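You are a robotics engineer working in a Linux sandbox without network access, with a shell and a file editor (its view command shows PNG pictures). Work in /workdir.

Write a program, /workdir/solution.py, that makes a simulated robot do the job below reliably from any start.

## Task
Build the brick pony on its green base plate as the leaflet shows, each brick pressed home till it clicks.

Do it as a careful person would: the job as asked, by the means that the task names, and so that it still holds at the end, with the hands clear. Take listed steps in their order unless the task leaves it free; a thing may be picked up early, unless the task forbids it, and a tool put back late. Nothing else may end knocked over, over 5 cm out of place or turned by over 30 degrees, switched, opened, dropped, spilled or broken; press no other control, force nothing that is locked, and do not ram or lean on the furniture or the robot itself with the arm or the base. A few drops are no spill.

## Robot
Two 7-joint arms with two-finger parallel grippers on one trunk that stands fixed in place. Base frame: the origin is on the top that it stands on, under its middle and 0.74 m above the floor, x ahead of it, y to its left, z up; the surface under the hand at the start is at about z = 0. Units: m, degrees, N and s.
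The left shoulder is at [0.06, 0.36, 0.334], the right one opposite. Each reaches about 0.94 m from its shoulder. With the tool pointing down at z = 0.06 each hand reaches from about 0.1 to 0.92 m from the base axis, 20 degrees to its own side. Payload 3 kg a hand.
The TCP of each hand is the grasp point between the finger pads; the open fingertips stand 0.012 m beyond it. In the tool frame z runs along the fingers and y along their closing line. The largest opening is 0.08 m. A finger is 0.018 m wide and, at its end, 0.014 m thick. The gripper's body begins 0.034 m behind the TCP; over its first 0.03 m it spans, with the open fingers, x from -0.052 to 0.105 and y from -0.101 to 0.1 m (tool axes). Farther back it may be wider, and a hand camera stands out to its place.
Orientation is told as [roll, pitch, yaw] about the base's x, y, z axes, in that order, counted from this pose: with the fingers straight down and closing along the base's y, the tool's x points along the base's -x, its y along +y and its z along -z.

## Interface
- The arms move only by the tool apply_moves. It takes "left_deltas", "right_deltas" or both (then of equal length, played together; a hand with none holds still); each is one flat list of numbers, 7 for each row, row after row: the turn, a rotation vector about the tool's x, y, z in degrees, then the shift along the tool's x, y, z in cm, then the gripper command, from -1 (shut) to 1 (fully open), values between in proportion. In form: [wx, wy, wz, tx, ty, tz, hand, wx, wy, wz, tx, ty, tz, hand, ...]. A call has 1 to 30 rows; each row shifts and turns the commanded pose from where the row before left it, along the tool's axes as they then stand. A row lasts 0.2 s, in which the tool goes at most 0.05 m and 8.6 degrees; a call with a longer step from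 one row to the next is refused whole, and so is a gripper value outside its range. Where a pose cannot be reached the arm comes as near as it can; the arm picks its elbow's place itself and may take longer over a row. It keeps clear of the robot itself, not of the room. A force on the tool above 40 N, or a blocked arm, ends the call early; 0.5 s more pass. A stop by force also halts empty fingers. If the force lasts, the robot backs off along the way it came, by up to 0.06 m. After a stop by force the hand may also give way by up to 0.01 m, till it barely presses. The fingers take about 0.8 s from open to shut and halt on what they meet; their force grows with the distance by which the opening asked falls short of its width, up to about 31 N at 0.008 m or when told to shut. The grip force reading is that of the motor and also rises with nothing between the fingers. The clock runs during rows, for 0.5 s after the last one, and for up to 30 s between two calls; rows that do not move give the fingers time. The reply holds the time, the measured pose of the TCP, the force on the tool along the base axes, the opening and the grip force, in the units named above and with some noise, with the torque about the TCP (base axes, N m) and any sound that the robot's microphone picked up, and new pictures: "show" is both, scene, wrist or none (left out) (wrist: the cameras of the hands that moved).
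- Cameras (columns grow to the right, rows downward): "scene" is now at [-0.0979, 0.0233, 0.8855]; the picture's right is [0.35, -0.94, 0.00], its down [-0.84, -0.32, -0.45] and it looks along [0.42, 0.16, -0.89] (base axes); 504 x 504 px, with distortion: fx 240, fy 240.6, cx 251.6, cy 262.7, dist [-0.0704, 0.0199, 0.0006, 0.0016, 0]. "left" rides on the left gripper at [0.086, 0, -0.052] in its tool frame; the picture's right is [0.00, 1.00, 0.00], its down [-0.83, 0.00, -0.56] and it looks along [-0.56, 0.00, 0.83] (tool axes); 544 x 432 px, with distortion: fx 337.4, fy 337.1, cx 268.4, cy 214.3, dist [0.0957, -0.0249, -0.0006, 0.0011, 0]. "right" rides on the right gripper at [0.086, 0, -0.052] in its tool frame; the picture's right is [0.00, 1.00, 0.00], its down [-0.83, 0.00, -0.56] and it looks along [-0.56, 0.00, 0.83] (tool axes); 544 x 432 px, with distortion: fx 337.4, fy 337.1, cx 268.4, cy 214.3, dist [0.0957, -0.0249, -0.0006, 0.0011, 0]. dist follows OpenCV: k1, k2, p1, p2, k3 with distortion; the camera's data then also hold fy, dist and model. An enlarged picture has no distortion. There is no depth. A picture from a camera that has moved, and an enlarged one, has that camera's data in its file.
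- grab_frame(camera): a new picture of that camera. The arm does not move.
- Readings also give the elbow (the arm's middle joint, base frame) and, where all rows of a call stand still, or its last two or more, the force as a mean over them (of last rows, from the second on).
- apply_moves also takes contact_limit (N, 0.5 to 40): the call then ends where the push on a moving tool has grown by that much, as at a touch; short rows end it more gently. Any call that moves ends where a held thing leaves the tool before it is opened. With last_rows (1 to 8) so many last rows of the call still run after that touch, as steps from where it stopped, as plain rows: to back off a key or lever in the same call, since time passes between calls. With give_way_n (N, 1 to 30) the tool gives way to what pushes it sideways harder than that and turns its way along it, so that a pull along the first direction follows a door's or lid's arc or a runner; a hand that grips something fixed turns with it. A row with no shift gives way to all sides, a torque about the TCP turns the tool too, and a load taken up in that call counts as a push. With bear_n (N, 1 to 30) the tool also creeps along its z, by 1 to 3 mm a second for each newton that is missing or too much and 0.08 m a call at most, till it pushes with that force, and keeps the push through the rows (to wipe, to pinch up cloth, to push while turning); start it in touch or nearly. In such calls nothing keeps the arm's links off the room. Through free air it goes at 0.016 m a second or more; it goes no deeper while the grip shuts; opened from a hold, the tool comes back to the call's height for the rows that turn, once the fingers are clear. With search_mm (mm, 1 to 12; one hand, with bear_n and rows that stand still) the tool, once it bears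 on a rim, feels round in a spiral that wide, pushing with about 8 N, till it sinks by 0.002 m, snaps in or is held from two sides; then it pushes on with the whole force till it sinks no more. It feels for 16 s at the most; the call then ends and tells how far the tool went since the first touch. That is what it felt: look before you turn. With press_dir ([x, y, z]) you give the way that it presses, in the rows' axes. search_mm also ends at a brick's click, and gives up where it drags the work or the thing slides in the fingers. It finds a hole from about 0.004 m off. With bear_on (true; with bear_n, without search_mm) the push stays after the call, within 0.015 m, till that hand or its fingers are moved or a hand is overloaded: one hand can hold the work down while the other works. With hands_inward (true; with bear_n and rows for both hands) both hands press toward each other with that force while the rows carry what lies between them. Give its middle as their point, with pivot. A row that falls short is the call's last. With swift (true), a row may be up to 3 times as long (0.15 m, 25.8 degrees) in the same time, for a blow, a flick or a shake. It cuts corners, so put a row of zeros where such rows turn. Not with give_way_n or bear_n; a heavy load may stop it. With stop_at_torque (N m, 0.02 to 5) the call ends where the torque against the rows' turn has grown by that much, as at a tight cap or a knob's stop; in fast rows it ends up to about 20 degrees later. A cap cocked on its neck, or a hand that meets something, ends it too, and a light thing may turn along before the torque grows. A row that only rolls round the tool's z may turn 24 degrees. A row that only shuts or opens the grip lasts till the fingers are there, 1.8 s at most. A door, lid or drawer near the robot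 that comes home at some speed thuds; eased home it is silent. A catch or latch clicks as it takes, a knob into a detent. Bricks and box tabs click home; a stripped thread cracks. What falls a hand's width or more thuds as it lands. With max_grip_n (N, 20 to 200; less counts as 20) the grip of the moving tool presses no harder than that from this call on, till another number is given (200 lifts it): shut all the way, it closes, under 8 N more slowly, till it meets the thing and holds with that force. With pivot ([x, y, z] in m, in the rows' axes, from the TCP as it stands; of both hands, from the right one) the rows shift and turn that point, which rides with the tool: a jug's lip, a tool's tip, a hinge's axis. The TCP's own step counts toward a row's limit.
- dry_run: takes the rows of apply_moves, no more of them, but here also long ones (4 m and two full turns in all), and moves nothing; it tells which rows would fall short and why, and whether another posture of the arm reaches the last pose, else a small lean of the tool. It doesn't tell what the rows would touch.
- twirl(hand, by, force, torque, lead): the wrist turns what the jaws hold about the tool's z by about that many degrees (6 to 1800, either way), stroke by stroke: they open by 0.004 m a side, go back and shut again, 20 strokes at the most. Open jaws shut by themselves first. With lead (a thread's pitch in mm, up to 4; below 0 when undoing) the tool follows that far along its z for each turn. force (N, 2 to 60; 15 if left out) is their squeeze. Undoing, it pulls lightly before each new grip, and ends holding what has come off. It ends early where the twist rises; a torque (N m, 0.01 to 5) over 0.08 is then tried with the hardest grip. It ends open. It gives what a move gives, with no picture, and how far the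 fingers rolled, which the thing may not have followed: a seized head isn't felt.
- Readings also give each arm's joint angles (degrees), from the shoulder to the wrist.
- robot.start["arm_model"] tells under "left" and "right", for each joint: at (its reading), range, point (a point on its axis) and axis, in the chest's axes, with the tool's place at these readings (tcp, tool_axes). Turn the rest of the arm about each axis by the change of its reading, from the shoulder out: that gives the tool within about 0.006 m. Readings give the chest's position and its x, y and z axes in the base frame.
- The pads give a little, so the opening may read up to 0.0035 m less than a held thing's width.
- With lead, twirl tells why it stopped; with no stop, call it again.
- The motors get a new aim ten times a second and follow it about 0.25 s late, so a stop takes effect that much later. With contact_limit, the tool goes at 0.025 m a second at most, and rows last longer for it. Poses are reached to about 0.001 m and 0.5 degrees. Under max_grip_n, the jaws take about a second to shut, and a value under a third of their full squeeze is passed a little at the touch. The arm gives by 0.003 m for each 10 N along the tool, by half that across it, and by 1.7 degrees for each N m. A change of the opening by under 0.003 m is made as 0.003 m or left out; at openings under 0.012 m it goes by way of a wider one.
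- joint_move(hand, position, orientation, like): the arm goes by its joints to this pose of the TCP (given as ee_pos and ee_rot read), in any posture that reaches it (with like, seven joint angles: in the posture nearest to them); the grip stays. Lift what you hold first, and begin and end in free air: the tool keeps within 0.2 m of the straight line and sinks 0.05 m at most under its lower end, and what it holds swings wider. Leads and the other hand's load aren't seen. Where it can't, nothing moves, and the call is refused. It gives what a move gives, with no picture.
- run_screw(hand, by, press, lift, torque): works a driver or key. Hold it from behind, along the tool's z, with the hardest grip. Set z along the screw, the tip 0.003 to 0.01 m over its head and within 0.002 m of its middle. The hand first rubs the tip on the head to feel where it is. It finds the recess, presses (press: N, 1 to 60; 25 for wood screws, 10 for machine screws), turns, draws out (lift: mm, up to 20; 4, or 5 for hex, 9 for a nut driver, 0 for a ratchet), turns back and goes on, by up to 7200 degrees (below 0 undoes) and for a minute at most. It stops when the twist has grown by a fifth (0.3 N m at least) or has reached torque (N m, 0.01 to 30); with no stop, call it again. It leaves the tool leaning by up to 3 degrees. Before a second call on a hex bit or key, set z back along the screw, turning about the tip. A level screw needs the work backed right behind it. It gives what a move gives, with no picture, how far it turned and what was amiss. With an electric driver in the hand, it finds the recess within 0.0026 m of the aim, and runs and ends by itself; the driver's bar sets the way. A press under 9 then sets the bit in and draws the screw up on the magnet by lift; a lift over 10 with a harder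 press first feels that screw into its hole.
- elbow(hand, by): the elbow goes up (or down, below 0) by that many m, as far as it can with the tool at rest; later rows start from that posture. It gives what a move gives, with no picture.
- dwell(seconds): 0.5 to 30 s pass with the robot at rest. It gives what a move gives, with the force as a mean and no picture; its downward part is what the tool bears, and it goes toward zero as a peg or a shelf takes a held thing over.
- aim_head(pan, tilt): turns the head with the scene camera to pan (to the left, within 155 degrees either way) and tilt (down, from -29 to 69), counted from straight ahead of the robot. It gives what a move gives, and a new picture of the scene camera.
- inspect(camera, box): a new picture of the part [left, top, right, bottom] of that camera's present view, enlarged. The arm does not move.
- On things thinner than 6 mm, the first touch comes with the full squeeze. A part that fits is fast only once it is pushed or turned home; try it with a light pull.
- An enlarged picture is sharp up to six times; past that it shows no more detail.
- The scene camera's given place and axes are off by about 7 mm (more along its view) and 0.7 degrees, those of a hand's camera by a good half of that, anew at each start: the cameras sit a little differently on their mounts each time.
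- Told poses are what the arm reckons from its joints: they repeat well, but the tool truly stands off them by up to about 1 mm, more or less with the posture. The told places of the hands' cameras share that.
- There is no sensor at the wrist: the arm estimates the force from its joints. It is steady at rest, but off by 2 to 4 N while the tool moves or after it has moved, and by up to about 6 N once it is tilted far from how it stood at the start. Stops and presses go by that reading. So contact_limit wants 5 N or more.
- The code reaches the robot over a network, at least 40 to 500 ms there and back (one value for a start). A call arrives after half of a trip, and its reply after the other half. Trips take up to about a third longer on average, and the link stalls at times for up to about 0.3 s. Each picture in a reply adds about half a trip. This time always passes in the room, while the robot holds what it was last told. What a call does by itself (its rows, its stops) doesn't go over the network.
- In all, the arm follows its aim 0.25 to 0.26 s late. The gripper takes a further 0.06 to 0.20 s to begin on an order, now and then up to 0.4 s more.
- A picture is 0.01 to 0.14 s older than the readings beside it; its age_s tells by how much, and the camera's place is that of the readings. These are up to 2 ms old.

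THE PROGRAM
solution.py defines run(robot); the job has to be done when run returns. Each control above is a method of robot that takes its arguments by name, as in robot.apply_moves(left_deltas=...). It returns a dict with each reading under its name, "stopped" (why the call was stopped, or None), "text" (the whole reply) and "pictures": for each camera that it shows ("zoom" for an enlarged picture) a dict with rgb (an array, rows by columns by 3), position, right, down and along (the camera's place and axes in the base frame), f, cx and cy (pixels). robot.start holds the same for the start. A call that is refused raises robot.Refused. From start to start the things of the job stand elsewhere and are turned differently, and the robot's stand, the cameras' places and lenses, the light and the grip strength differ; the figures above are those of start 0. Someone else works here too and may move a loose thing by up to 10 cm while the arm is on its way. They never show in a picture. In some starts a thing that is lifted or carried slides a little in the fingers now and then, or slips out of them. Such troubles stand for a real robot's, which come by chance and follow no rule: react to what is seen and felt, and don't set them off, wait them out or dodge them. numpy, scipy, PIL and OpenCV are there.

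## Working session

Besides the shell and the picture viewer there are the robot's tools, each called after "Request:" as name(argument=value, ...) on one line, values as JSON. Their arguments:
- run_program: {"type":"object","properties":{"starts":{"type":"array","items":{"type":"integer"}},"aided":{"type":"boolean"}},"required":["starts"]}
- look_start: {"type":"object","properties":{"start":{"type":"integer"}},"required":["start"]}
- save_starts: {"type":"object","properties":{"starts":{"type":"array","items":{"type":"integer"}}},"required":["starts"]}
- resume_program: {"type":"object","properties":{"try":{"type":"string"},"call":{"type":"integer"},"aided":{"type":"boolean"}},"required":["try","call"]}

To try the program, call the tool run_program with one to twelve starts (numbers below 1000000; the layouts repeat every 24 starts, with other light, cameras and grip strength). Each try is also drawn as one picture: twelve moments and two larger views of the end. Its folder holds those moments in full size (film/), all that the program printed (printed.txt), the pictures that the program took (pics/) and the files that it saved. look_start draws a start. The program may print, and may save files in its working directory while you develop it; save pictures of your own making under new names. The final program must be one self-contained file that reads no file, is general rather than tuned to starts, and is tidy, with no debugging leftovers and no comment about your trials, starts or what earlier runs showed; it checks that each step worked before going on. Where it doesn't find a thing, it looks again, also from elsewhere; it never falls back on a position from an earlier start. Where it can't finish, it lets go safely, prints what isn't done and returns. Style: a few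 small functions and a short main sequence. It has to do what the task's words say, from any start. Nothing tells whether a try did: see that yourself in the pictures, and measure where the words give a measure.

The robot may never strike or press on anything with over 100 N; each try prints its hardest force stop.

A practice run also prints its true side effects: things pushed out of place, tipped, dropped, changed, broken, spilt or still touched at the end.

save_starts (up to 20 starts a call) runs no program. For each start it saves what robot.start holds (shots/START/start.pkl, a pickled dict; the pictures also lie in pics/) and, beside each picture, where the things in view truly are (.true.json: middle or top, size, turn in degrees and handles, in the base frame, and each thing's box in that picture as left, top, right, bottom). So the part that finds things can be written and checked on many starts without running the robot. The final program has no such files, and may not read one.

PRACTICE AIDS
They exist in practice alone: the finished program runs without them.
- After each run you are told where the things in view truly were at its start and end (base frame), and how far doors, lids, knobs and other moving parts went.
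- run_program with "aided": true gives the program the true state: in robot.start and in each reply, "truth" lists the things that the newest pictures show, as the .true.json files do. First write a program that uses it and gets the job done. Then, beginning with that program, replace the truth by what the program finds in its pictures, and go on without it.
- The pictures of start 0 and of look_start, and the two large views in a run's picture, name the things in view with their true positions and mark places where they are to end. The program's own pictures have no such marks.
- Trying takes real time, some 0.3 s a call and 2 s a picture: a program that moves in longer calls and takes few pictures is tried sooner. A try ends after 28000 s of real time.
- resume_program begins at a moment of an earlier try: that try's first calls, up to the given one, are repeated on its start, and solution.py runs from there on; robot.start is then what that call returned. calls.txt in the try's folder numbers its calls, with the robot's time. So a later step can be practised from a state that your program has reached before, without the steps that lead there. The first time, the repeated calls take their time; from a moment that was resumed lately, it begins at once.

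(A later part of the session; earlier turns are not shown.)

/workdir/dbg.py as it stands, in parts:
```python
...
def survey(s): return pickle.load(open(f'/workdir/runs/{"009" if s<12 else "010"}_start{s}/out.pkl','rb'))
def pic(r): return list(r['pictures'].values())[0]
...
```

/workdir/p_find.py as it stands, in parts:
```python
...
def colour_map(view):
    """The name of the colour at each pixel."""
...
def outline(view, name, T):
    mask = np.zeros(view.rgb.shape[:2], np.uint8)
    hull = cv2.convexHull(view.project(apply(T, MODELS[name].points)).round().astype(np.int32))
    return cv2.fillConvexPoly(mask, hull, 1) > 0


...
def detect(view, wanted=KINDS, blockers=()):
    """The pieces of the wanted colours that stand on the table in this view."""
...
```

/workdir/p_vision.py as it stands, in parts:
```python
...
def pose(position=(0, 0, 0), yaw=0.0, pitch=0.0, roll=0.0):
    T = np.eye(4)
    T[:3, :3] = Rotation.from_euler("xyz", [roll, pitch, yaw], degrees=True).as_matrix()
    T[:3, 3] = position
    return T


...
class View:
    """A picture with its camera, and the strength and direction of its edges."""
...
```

```bash
cd /workdir && cat tools.py fake.py; ls runs/018_start22 | head -20; ls runs/018_start22/film v; tail -c 6000 runs/018_start22/printed.txt | cut -c1-200
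```

```text
import pickle, json, numpy as np, cv2
from PIL import Image
def load(s): return pickle.load(open(f'/workdir/shots/{s}/start.pkl','rb'))
def truth(s,c='scene'): return json.load(open(f'/workdir/shots/{s}/pics/000_{c}.true.json'))['things']
def sheet(ims, cols, path, scale=1):
    h=max(i.shape[0] for i in ims); w=max(i.shape[1] for i in ims)
    rows=(len(ims)+cols-1)//cols
    S=np.zeros((rows*h,cols*w,3),np.uint8)
    for k,i in enumerate(ims):
        r,c=divmod(k,cols); S[r*h:r*h+i.shape[0],c*w:c*w+i.shape[1]]=i
    if scale!=1: S=cv2.resize(S,None,fx=scale,fy=scale,interpolation=cv2.INTER_AREA if scale<1 else cv2.INTER_CUBIC)
    Image.fromarray(S).save(path)
import glob
def mosaic(files, F, W, H):
    S=np.zeros((H,W,3),np.uint8)
    for f in files:
        im=np.array(Image.open(f).convert('RGB')); j=json.load(open(f[:-4]+'.json'))
        k=F/j['f']
        M=np.array([[k,0,W/2-k*j['cx']],[0,k,H/2-k*j['cy']]])
        w=cv2.warpAffine(im,M,(W,H),flags=cv2.INTER_CUBIC); m=cv2.warpAffine(np.ones(im.shape[:2],np.float32),M,(W,H))>0.99
        S[m]=w[m]
    return S
"""A kinematic stand-in for the robot, for checking the planner offline."""
import numpy as np
from tools import load
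class Fake:
    class Refused(Exception): pass
    def __init__(s,S,n):
        s.S=S; s.start=load(n); s.state=dict(s.start); s.ch={k:S.Chain(s.start,k) for k in ('left','right')}
    def set(s,k,H,q):
        S=s.S; q,m=s.ch[k].solve(H[None],q[None]); H=s.ch[k].forward(q)[0][0]
        s.state[k+'_ee_pos']=H[:3,3]; s.state[k+'_ee_rot']=S.Rotation.from_matrix(H[:3,:3]).as_euler('xyz',degrees=True); s.state[k+'_joint angles']=np.degrees(q[0])
    def apply_moves(s,**kw):
        S=s.S; k='left' if 'left_deltas' in kw else 'right'; H=S.pose(s.state[k+'_ee_pos'],*s.state[k+'_ee_rot'][::-1])
        for r in np.reshape(kw[k+'_deltas'],(-1,7)):
            assert np.linalg.norm(r[:3])<8.6 and np.linalg.norm(r[3:6])<5,r
            H=H@S.nudge(np.r_[r[3:6]/100*S.TO_TOOL,np.radians(r[:3])*S.TO_TOOL]); s.set(k,H,np.radians(s.state[k+'_joint angles'])); s.state['t']+=0.2
        s.state[k+'_finger_gap']=(r[6]+1)*0.04; s.state['t']+=0.5
        return dict(s.state)
    def dry_run(s,**kw):
        assert len(list(kw.values())[0])<=210; return {'text':'ok'}
calls.txt
film
film.png
k001.pkl
k002.pkl
k003.pkl
k004.pkl
k005.pkl
k006.pkl
k007.pkl
k008.pkl
k009.pkl
k010.pkl
k011.pkl
k012.pkl
k013.pkl
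k014.pkl
k015.pkl
k016.pkl
k017.pkl
runs/018_start22/film:
00_0s.png
01_24s.png
02_61s.png
03_87s.png
04_116s.png
05_160s.png
06_218s.png
07_279s.png
08_352s.png
09_439s.png
10_584s.png
11_718s.png

v:
a.png
b.png
leaf1.png
leaf2.png
maps.png
margin.png
show.png
wall.png
 -0.38 -0.32  0.05] [1.7 1.3 2.9]
[78 625]   push [-0.19 -0.18  3.42 -0.28 -0.32  0.05] [0.  3.  7.7]
[78 626]   push [-0.03 -0.48  2.82 -0.38 -0.32  0.05] [-0.6  1.7 10.6]
[78 627] told ['heard: click']
[78 627]   push [-0.46 -0.23  0.92 -0.38 -0.32  0.05] [-2.1  0.3  9.5]
[79 628] held [ 0.03  0.09  0.4   0.17 -0.41  0.45] 0.76 plate [ 0.22 -0.2   0.38 -0.01  0.1  -0.04] 0.77
[79 628] seen [0.17 0.1  0.58] [-0.18 -0.1   0.58 -0.46  0.01  0.12] [-0.5 -0.7  4.5]
[79 632] === step 14 white 1x2
[79 632] pick white 1x2 left [ 439.12  318.6    18.     -0.     -0.   -123.92] hold [  0.   0.  18.   0.   0. 180.]
[80 637] piece [-2.48 -0.95  0.    0.    0.    0.84] 0.83
[80 637] colours {'white': 0.24}
[80 641] grip 0.0308 [-0.23 -0.54 -0.5   0.3   0.2  -0.01] [ 0.82  1.85 -0.71]
[81 648] held [ 0.4  -0.35  0.01 -0.13  0.33 -0.18] 0.80 plate [ 0.27  0.41  0.46 -0.09 -0.08  0.03] 0.76
[82 650] held [ 0.45 -0.43  0.06 -0.11  0.35 -0.22] 0.75 plate [-0.06  0.01  0.67 -0.04 -0.07 -0.04] 0.74
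[82 652]   miss 1 [ 0.22 -0.18 -0.03] 0.18 [-0.05 -0.18]
[82 653]   push [ 0.03  0.21  2.93 -0.05 -0.18 -0.18] [-0.4  2.9  1.6]
[82 654]   push [ 0.03  0.21  2.53 -0.05 -0.18 -0.18] [-1.1  5.2  4.6]
[82 655] told ['heard: pop']
[82 655]   push [ 0.12  0.01  0.23 -0.05 -0.18 -0.18] [-0.8  3.5  4.6]
[82 656] told ['heard: click, click']
[82 656]   push [ 0.27 -0.24 -0.37  0.05 -0.18 -0.18] [-2.3  4.1  9.6]
[83 657] held [ 0.85 -0.33 -0.03 -0.09  0.24 -0.33] 0.72 plate [ 0.21 -0.52  0.63 -0.03  0.16  0.09] 0.75
[83 657] seen [ 0.85 -0.   -0.25] [-0.84  0.   -0.25  0.01 -0.3  -0.37] [-1.6  3.3  6.2]
[83 660] === step 15 pink slope
[83 660] pick pink slope left [166.26 -70.66  18.    -0.    -0.   -95.7 ] hold [-6.  0. 18.  0.  0.  0.]
[84 665] piece [ 1.52  0.64  0.   -0.   -0.   -0.11] 0.76
[84 665] colours {'white': 0.0, 'pink': 1.0}
[84 668] grip 0.0308 [-0.48  0.4   0.2  -0.1   0.    0.11] [ 1.22  1.45 -1.26]
[85 675] held [-0.01 -0.19  0.15  0.16  0.03  0.43] 0.79 plate [ 0.09  0.05  0.47 -0.03  0.11  0.04] 0.79
[86 678] held [ 0.44 -0.13 -0.09  0.25 -0.04  0.89] 0.66 plate [ 0.02 -0.02  0.37 -0.06  0.07  0.01] 0.74
[86 680]   miss 1 [-0.05 -0.27 -0.07] -0.18 [-0.01 -0.07]
[86 681]   push [ 0.51  0.65  3.57 -0.02 -0.07  0.08] [-1.5  2.5  1.2]
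[86 682]   push [ 0.45  1.04  3.46 -0.11  0.04  0.08] [-2.8  3.4  6. ]
[86 683]   push [ 0.45  1.04  3.46 -0.11  0.04  0.08] [-2.   4.8 10.4]
[86 684]   push [ 0.41  1.18  3.45 -0.11  0.14  0.08] [-3.4  6.  15.4]
[87 685] held [ 1.22 -0.23 -0.34 -0.08 -0.6   0.17] 0.66 plate [ 1.01 -0.06  0.61 -0.06 -0.03 -0.28] 0.74
[87 687]   miss 1 [-0.53  0.52 -0.58] -0.23 [-0.64 -1.13]
[87 688]   push [ 0.29 -0.66  3.37 -0.64 -1.03  0.14] [-0.6  2.4  2.3]
[87 689]   push [ 0.15 -0.04  3.15 -0.24 -0.93  0.14] [-3.   2.1  6.3]
[87 690]   push [ 0.19  0.1   3.14 -0.04 -0.83  0.14] [-1.6  2.7 10.6]
[87 691]   push [ 0.19  0.16  3.04  0.16 -0.83  0.14] [-3.1  2.  14.9]
[87 692] told ['heard: click']
[87 692]   push [ 0.19 -0.53 -1.14 -0.44 -0.93  0.14] [-0.7  1.3 10.3]
[88 693] held 0.4820624075695015
[88 693] TROUBLE the piece has slid in the fingers
[88 694] set down [240.   -40.     0.     0.     0.   -65.85]
[88 700] told ['stopped in row 20 (left hand): the force on the tool passed its limit at 100 N (the readings are from after the stop); the commanded pose is now the measured one']
[88 700] TROUBLE the left hand did not get to its place: stopped in row 20 (left hand): the force on the tool passed its limit at 100 N (the readings are from after the stop); the commanded pose is no
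[88 701] set down [240.   -40.     0.     0.     0.   -65.85]
[88 704] told ['heard: pop', 'stopped in row 8 (left hand): the force on the tool passed its limit at 166 N (the readings are from after the stop); the commanded pose is now the measured one']
[88 704] TROUBLE the left hand did not get to its place: stopped in row 8 (left hand): the force on the tool passed its limit at 166 N (the readings are from after the stop); the commanded pose is now
[88 705] told ['heard: pop']
[88 705] set down [240.   -40.     0.     0.     0.   -65.85]
[88 708] told ['heard: click, pop, pop', 'stopped in row 8 (left hand): the force on the tool passed its limit at 44 N (the readings are from after the stop); the commanded pose is now the measured on
[88 708] TROUBLE the left hand did not get to its place: stopped in row 8 (left hand): the force on the tool passed its limit at 44 N (the readings are from after the stop); the commanded pose is now 
Not done: the left hand did not get to its place: stopped in row 8 (left hand): the force on the tool passed its limit at 44 N (the readings are from after the stop); the commanded pose is now the mea
[88 715] told ['heard: pop']
done 15 ................................................................................................................................................................................................
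```

View /workdir/start0/pics/000_scene.png

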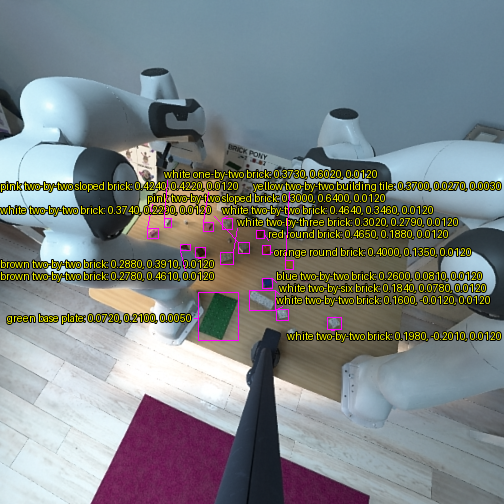

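```bash
cd /workdir && grep -h "=== step\|push\|heard" runs/018_start22/printed.txt | cut -c1-110 | sed 's/^\[[0-9 ]*\]//' | head -130
```

```text
 === step 0 red round
   push [ 0.09 -0.74  3.4  -0.06  0.28  0.21] [-2.   3.9  5.5]
   push [ 0.11 -1.16  3.1  -0.06  0.28  0.21] [-1.4  4.2  9.9]
   push [-0.22 -0.89  1.1  -0.06  0.38  0.21] [-2.4  3.  10.4]
 told ['heard: click']
   push [-0.14 -1.21  0.2   0.04  0.38  0.21] [-2.6  4.9 15.5]
 === step 1 orange round
   push [-0.57 -0.73  2.88 -0.41  0.04  0.23] [0.2 2.9 5.4]
   push [-0.63 -1.23  2.78 -0.41  0.04  0.23] [-0.4  4.5  7.7]
   push [-0.8  -1.51  2.38 -0.61 -0.06  0.23] [-0.5  4.2 12.4]
   push [-0.63 -1.58 -0.22 -0.61  0.04  0.23] [ 0.2  3.6 10.1]
   push [-0.69 -1.62 -0.32 -0.51  0.04  0.23] [-0.9  4.4 13.7]
 told ['heard: click']
   push [-0.65 -1.69 -0.32 -0.51  0.14  0.23] [-2.4  5.5 18.5]
 === step 2 brown 2x2
   push [ 0.17 -1.38  3.9  -0.03 -0.04 -0.17] [-1.2  3.5  5.1]
   push [ 0.23 -2.15  3.9  -0.23 -0.14 -0.17] [-1.5  3.3  9.2]
   push [ 0.46 -1.69  1.5  -0.13 -0.04 -0.07] [0.4 3.7 8.3]
 told ['heard: click']
   push [-0.03 -1.88 -0.3  -0.03 -0.04 -0.17] [1.7 4.6 7.5]
 === step 3 brown 2x2
   push [-0.63  0.09  3.23  0.26 -0.   -0.15] [0.1 1.8 3.3]
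   push [-0.56  0.02  2.83  0.26 -0.   -0.15] [-0.6  1.5  6. ]
   push [-0.42 -0.    2.63  0.16 -0.   -0.15] [-2.2  2.9 10.7]
 told ['heard: click']
   push [-0.28  0.01  0.03  0.16 -0.   -0.15] [-1.7  0.   7.9]
 === step 4 white 2x2
   push [-0.51 -1.04  3.46 -0.29 -0.04 -0.08] [0.8 1.7 2.5]
   push [-0.44 -1.08  2.96 -0.19 -0.04 -0.08] [-0.7  3.9  7. ]
   push [-0.5  -1.29  2.46 -0.19 -0.04 -0.08] [-2.4  4.1 10. ]
 told ['heard: click']
   push [-0.57 -1.54  0.16 -0.29 -0.04 -0.08] [-3.8  3.2 10. ]
 === step 5 white 2x2
   push [-0.49 -0.98  4.1  -0.3  -0.28 -0.13] [-1.5  3.5  5.3]
   push [-0.44 -1.4   4.   -0.3  -0.38 -0.13] [-2.5  4.7  9.5]
   push [-0.41 -1.43  4.   -0.4  -0.48 -0.13] [-2.5  3.8 13.8]
   push [ 0.58 -0.14  3.07 -0.29 -0.4  -0.15] [-1.2  0.9  3.4]
   push [ 0.59 -0.43  2.86 -0.29 -0.4  -0.15] [-2.5  2.4  8.7]
   push [ 0.83 -0.91  2.76 -0.29 -0.4  -0.15] [-3.1  2.9 11.7]
 told ['heard: click']
   push [ 0.72 -1.59  0.16 -0.19 -0.4  -0.15] [-0.1  2.6  9.5]
 === step 6 white 2x6
   push [-0.23 -0.64  3.5   0.15 -0.24 -0.14] [-0.1  3.6  1.5]
   push [-0.32 -0.88  3.39  0.05 -0.14 -0.24] [-0.7  4.8  6. ]
   push [-0.39 -0.96  3.29  0.05 -0.14 -0.14] [0.1 6.3 9.7]
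   push [-0.35 -1.13  2.99 -0.05 -0.24 -0.14] [-1.3  7.7 15.1]
   push [-0.42 -1.27  2.29 -0.05 -0.44 -0.14] [-3.3  6.5 17. ]
   push [-0.32 -1.15  0.69 -0.15 -0.34 -0.14] [-2.4  7.  19.3]
   push [-0.3  -1.18  0.49 -0.05 -0.14 -0.14] [-3.9  7.8 22.4]
 told ['heard: click']
   push [-0.23 -1.25  0.19 -0.05 -0.14 -0.14] [-5.6  7.  26.9]
 === step 7 white 2x3
   push [ 0.01  0.09  2.87 -0.29 -0.05  0.24] [1.8 1.4 1.5]
   push [ 0.01  0.09  2.67 -0.29 -0.05  0.24] [0.4 3.4 6.7]
   push [-0.11 -0.21  0.37 -0.29 -0.05  0.34] [-1.3  4.9  6.3]
 told ['heard: click']
   push [ 0.01 -0.32 -0.42 -0.19  0.05  0.34] [-2.1  3.7 11.3]
 === step 8 blue 2x2
   push [-0.4  -0.27  3.3  -0.14  0.48  0.11] [-0.9  1.   2.1]
   push [-0.33 -0.17  2.9  -0.04  0.48  0.11] [-1.9  3.3  5.8]
   push [-0.31 -0.45  2.3  -0.04  0.48  0.11] [-4.   3.7 10.4]
 told ['heard: click']
   push [-0.19 -0.66 -0.1  -0.04  0.38  0.21] [-0.5  3.1  8.9]
 === step 9 white 2x2
   push [-0.01 -0.41  3.29  0.09  0.5  -0.16] [1.1 1.6 1. ]
   push [-0.01 -0.41  2.99  0.09  0.5  -0.16] [-0.8  3.6  6.7]
   push [-0.06 -0.76  1.99  0.09  0.5  -0.16] [-1.   4.1  8.3]
 told ['heard: click']
   push [ 0.11 -0.82 -0.02 -0.11  0.4  -0.16] [-3.1  0.5 11.4]
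 === step 10 pink slope
   push [ 0.11  0.01  4.02 -0.25  0.33 -0.12] [ 1.4 -2.4  2.6]
   push [-1.   -0.23  2.56 -0.04  0.17  0.24] [0.4 1.  4.8]
   push [-0.87 -0.08  1.26 -0.04  0.17  0.24] [-0.9  0.9  7.7]
 told ['heard: click']
   push [-0.95 -0.02 -0.44 -0.04  0.17  0.14] [-0.6 -0.6  7.8]
 === step 11 yellow tile
   push [ 0.06  0.09  3.8  -0.11  0.47 -0.19] [1. 1. 5.]
   push [ 0.48  0.13  2.3  -0.01  0.47 -0.19] [0.7 0.2 8.2]
   push [ 0.76  0.15  2.3  -0.01  0.47 -0.19] [-1.  -1.  11.6]
   push [ 1.14  0.16  0.91 -0.01  0.07 -0.19] [ 3.6  2.9 12.6]
 told ['heard: click']
   push [ 0.93  0.05 -0.49 -0.11  0.07 -0.19] [ 2.   2.7 11.9]
 === step 12 white 2x2
 === step 12 white 2x2
   push [-0.45 -0.21  3.29 -0.18 -0.05  0.11] [1.9 2.  1.9]
   push [-0.39 -0.42  3.09 -0.18  0.05  0.11] [0.8 3.  5.9]
   push [-0.72 -0.54  1.79 -0.28 -0.05  0.11] [-0.9  3.8  8.4]
   push [-0.66 -0.32  0.59 -0.28 -0.05  0.11] [-0.7  4.3  8.6]
 told ['heard: click']
   push [-0.64 -0.54 -0.01 -0.08 -0.05  0.11] [-2.2  4.4 14.1]
 === step 13 white 2x3
   push [ 0.48 -0.08  4.24 -0.23 -0.19  0.01] [-2.4  3.5  9.4]
   push [ 0.48 -0.5   4.23 -0.23 -0.09  0.01] [-0.9  5.5 12.7]
   push [-0.28 -0.    3.42 -0.38 -0.32  0.05] [1.7 1.3 2.9]
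   push [-0.19 -0.18  3.42 -0.28 -0.32  0.05] [0.  3.  7.7]
   push [-0.03 -0.48  2.82 -0.38 -0.32  0.05] [-0.6  1.7 10.6]
 told ['heard: click']
   push [-0.46 -0.23  0.92 -0.38 -0.32  0.05] [-2.1  0.3  9.5]
 === step 14 white 1x2
   push [ 0.03  0.21  2.93 -0.05 -0.18 -0.18] [-0.4  2.9  1.6]
   push [ 0.03  0.21  2.53 -0.05 -0.18 -0.18] [-1.1  5.2  4.6]
 told ['heard: pop']
   push [ 0.12  0.01  0.23 -0.05 -0.18 -0.18] [-0.8  3.5  4.6]
 told ['heard: click, click']
   push [ 0.27 -0.24 -0.37  0.05 -0.18 -0.18] [-2.3  4.1  9.6]
 === step 15 pink slope
   push [ 0.51  0.65  3.57 -0.02 -0.07  0.08] [-1.5  2.5  1.2]
   push [ 0.45  1.04  3.46 -0.11  0.04  0.08] [-2.8  3.4  6. ]
   push [ 0.45  1.04  3.46 -0.11  0.04  0.08] [-2.   4.8 10.4]
   push [ 0.41  1.18  3.45 -0.11  0.14  0.08] [-3.4  6.  15.4]
   push [ 0.29 -0.66  3.37 -0.64 -1.03  0.14] [-0.6  2.4  2.3]
   push [ 0.15 -0.04  3.15 -0.24 -0.93  0.14] [-3.   2.1  6.3]
   push [ 0.19  0.1   3.14 -0.04 -0.83  0.14] [-1.6  2.7 10.6]
   push [ 0.19  0.16  3.04  0.16 -0.83  0.14] [-3.1  2.  14.9]
 told ['heard: click']
   push [ 0.19 -0.53 -1.14 -0.44 -0.93  0.14] [-0.7  1.3 10.3]
 told ['heard: pop', 'stopped in row 8 (left hand): the force on the tool passed its limit at 166 N (t
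 told ['heard: pop']
 told ['heard: click, pop, pop', 'stopped in row 8 (left hand): the force on the tool passed its limit
 told ['heard: pop']
```

```bash
cd /workdir && export OMP_NUM_THREADS=1 && cat > t18.py <<'EOF'
# ring colours round detections in the survey views; looks for things on the side table
from dbg import *
import sys
for s in map(int,sys.argv[1:]):
    out=survey(s)
    for i in (2,3):
        v=S.View(pic(out[i])); col=S.colour_map(v)
        for p in S.detect(v,['white','pink','blue','red','yellow','orange','brown']):
            o=S.outline(v,p.shape,p.pose); ring=(cv2.dilate(o.astype(np.uint8),np.ones((25,25)))>0)&~o
            c=S.Counter(col[ring]); w=c['wood']/ring.sum()
            if w<0.7: print(s,i,p.colour,p.shape,p.pose[:2,3].round(3),int(p.score),{str(k):round(n/ring.sum(),2) for k,n in c.most_common(3)})
EOF
timeout 550 python t18.py $(seq 0 23)
```

```text
4 2 white peg [0.33 0.54] 5 {'green': np.float64(0.76), 'white': np.float64(0.24)}
4 2 white peg [0.24 0.64] 2 {'pink': np.float64(0.79), 'white': np.float64(0.2), 'red': np.float64(0.01)}
5 2 white peg [0.33 0.64] 7 {'green': np.float64(0.8), 'white': np.float64(0.2)}
7 3 white peg [0.34 0.54] 5 {'green': np.float64(0.67), 'white': np.float64(0.33), 'wood': np.float64(0.01)}
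9 2 white peg [0.33 0.54] 10 {'green': np.float64(0.75), 'white': np.float64(0.25)}
9 3 white peg [0.34 0.54] 7 {'green': np.float64(0.76), 'white': np.float64(0.24)}
11 2 pink slope [0.25 0.45] 48 {'brown': np.float64(0.52), 'wood': np.float64(0.47), 'pink': np.float64(0.01)}
13 2 white peg [0.34 0.64] 4 {'green': np.float64(0.84), 'white': np.float64(0.16)}
16 2 white peg [0.33 0.54] 8 {'green': np.float64(0.73), 'white': np.float64(0.27)}
16 3 white peg [0.34 0.54] 7 {'green': np.float64(0.77), 'white': np.float64(0.23)}
17 2 white peg [0.33 0.54] 5 {'green': np.float64(0.86), 'white': np.float64(0.14)}
18 2 white peg [0.33 0.54] 6 {'green': np.float64(0.77), 'white': np.float64(0.23)}
18 3 white peg [0.34 0.54] 7 {'green': np.float64(0.78), 'white': np.float64(0.22)}
19 2 white peg [0.32 0.59] 6 {'green': np.float64(0.51), 'white': np.float64(0.49)}
20 2 white peg [0.34 0.64] 8 {'green': np.float64(0.86), 'white': np.float64(0.14)}
```

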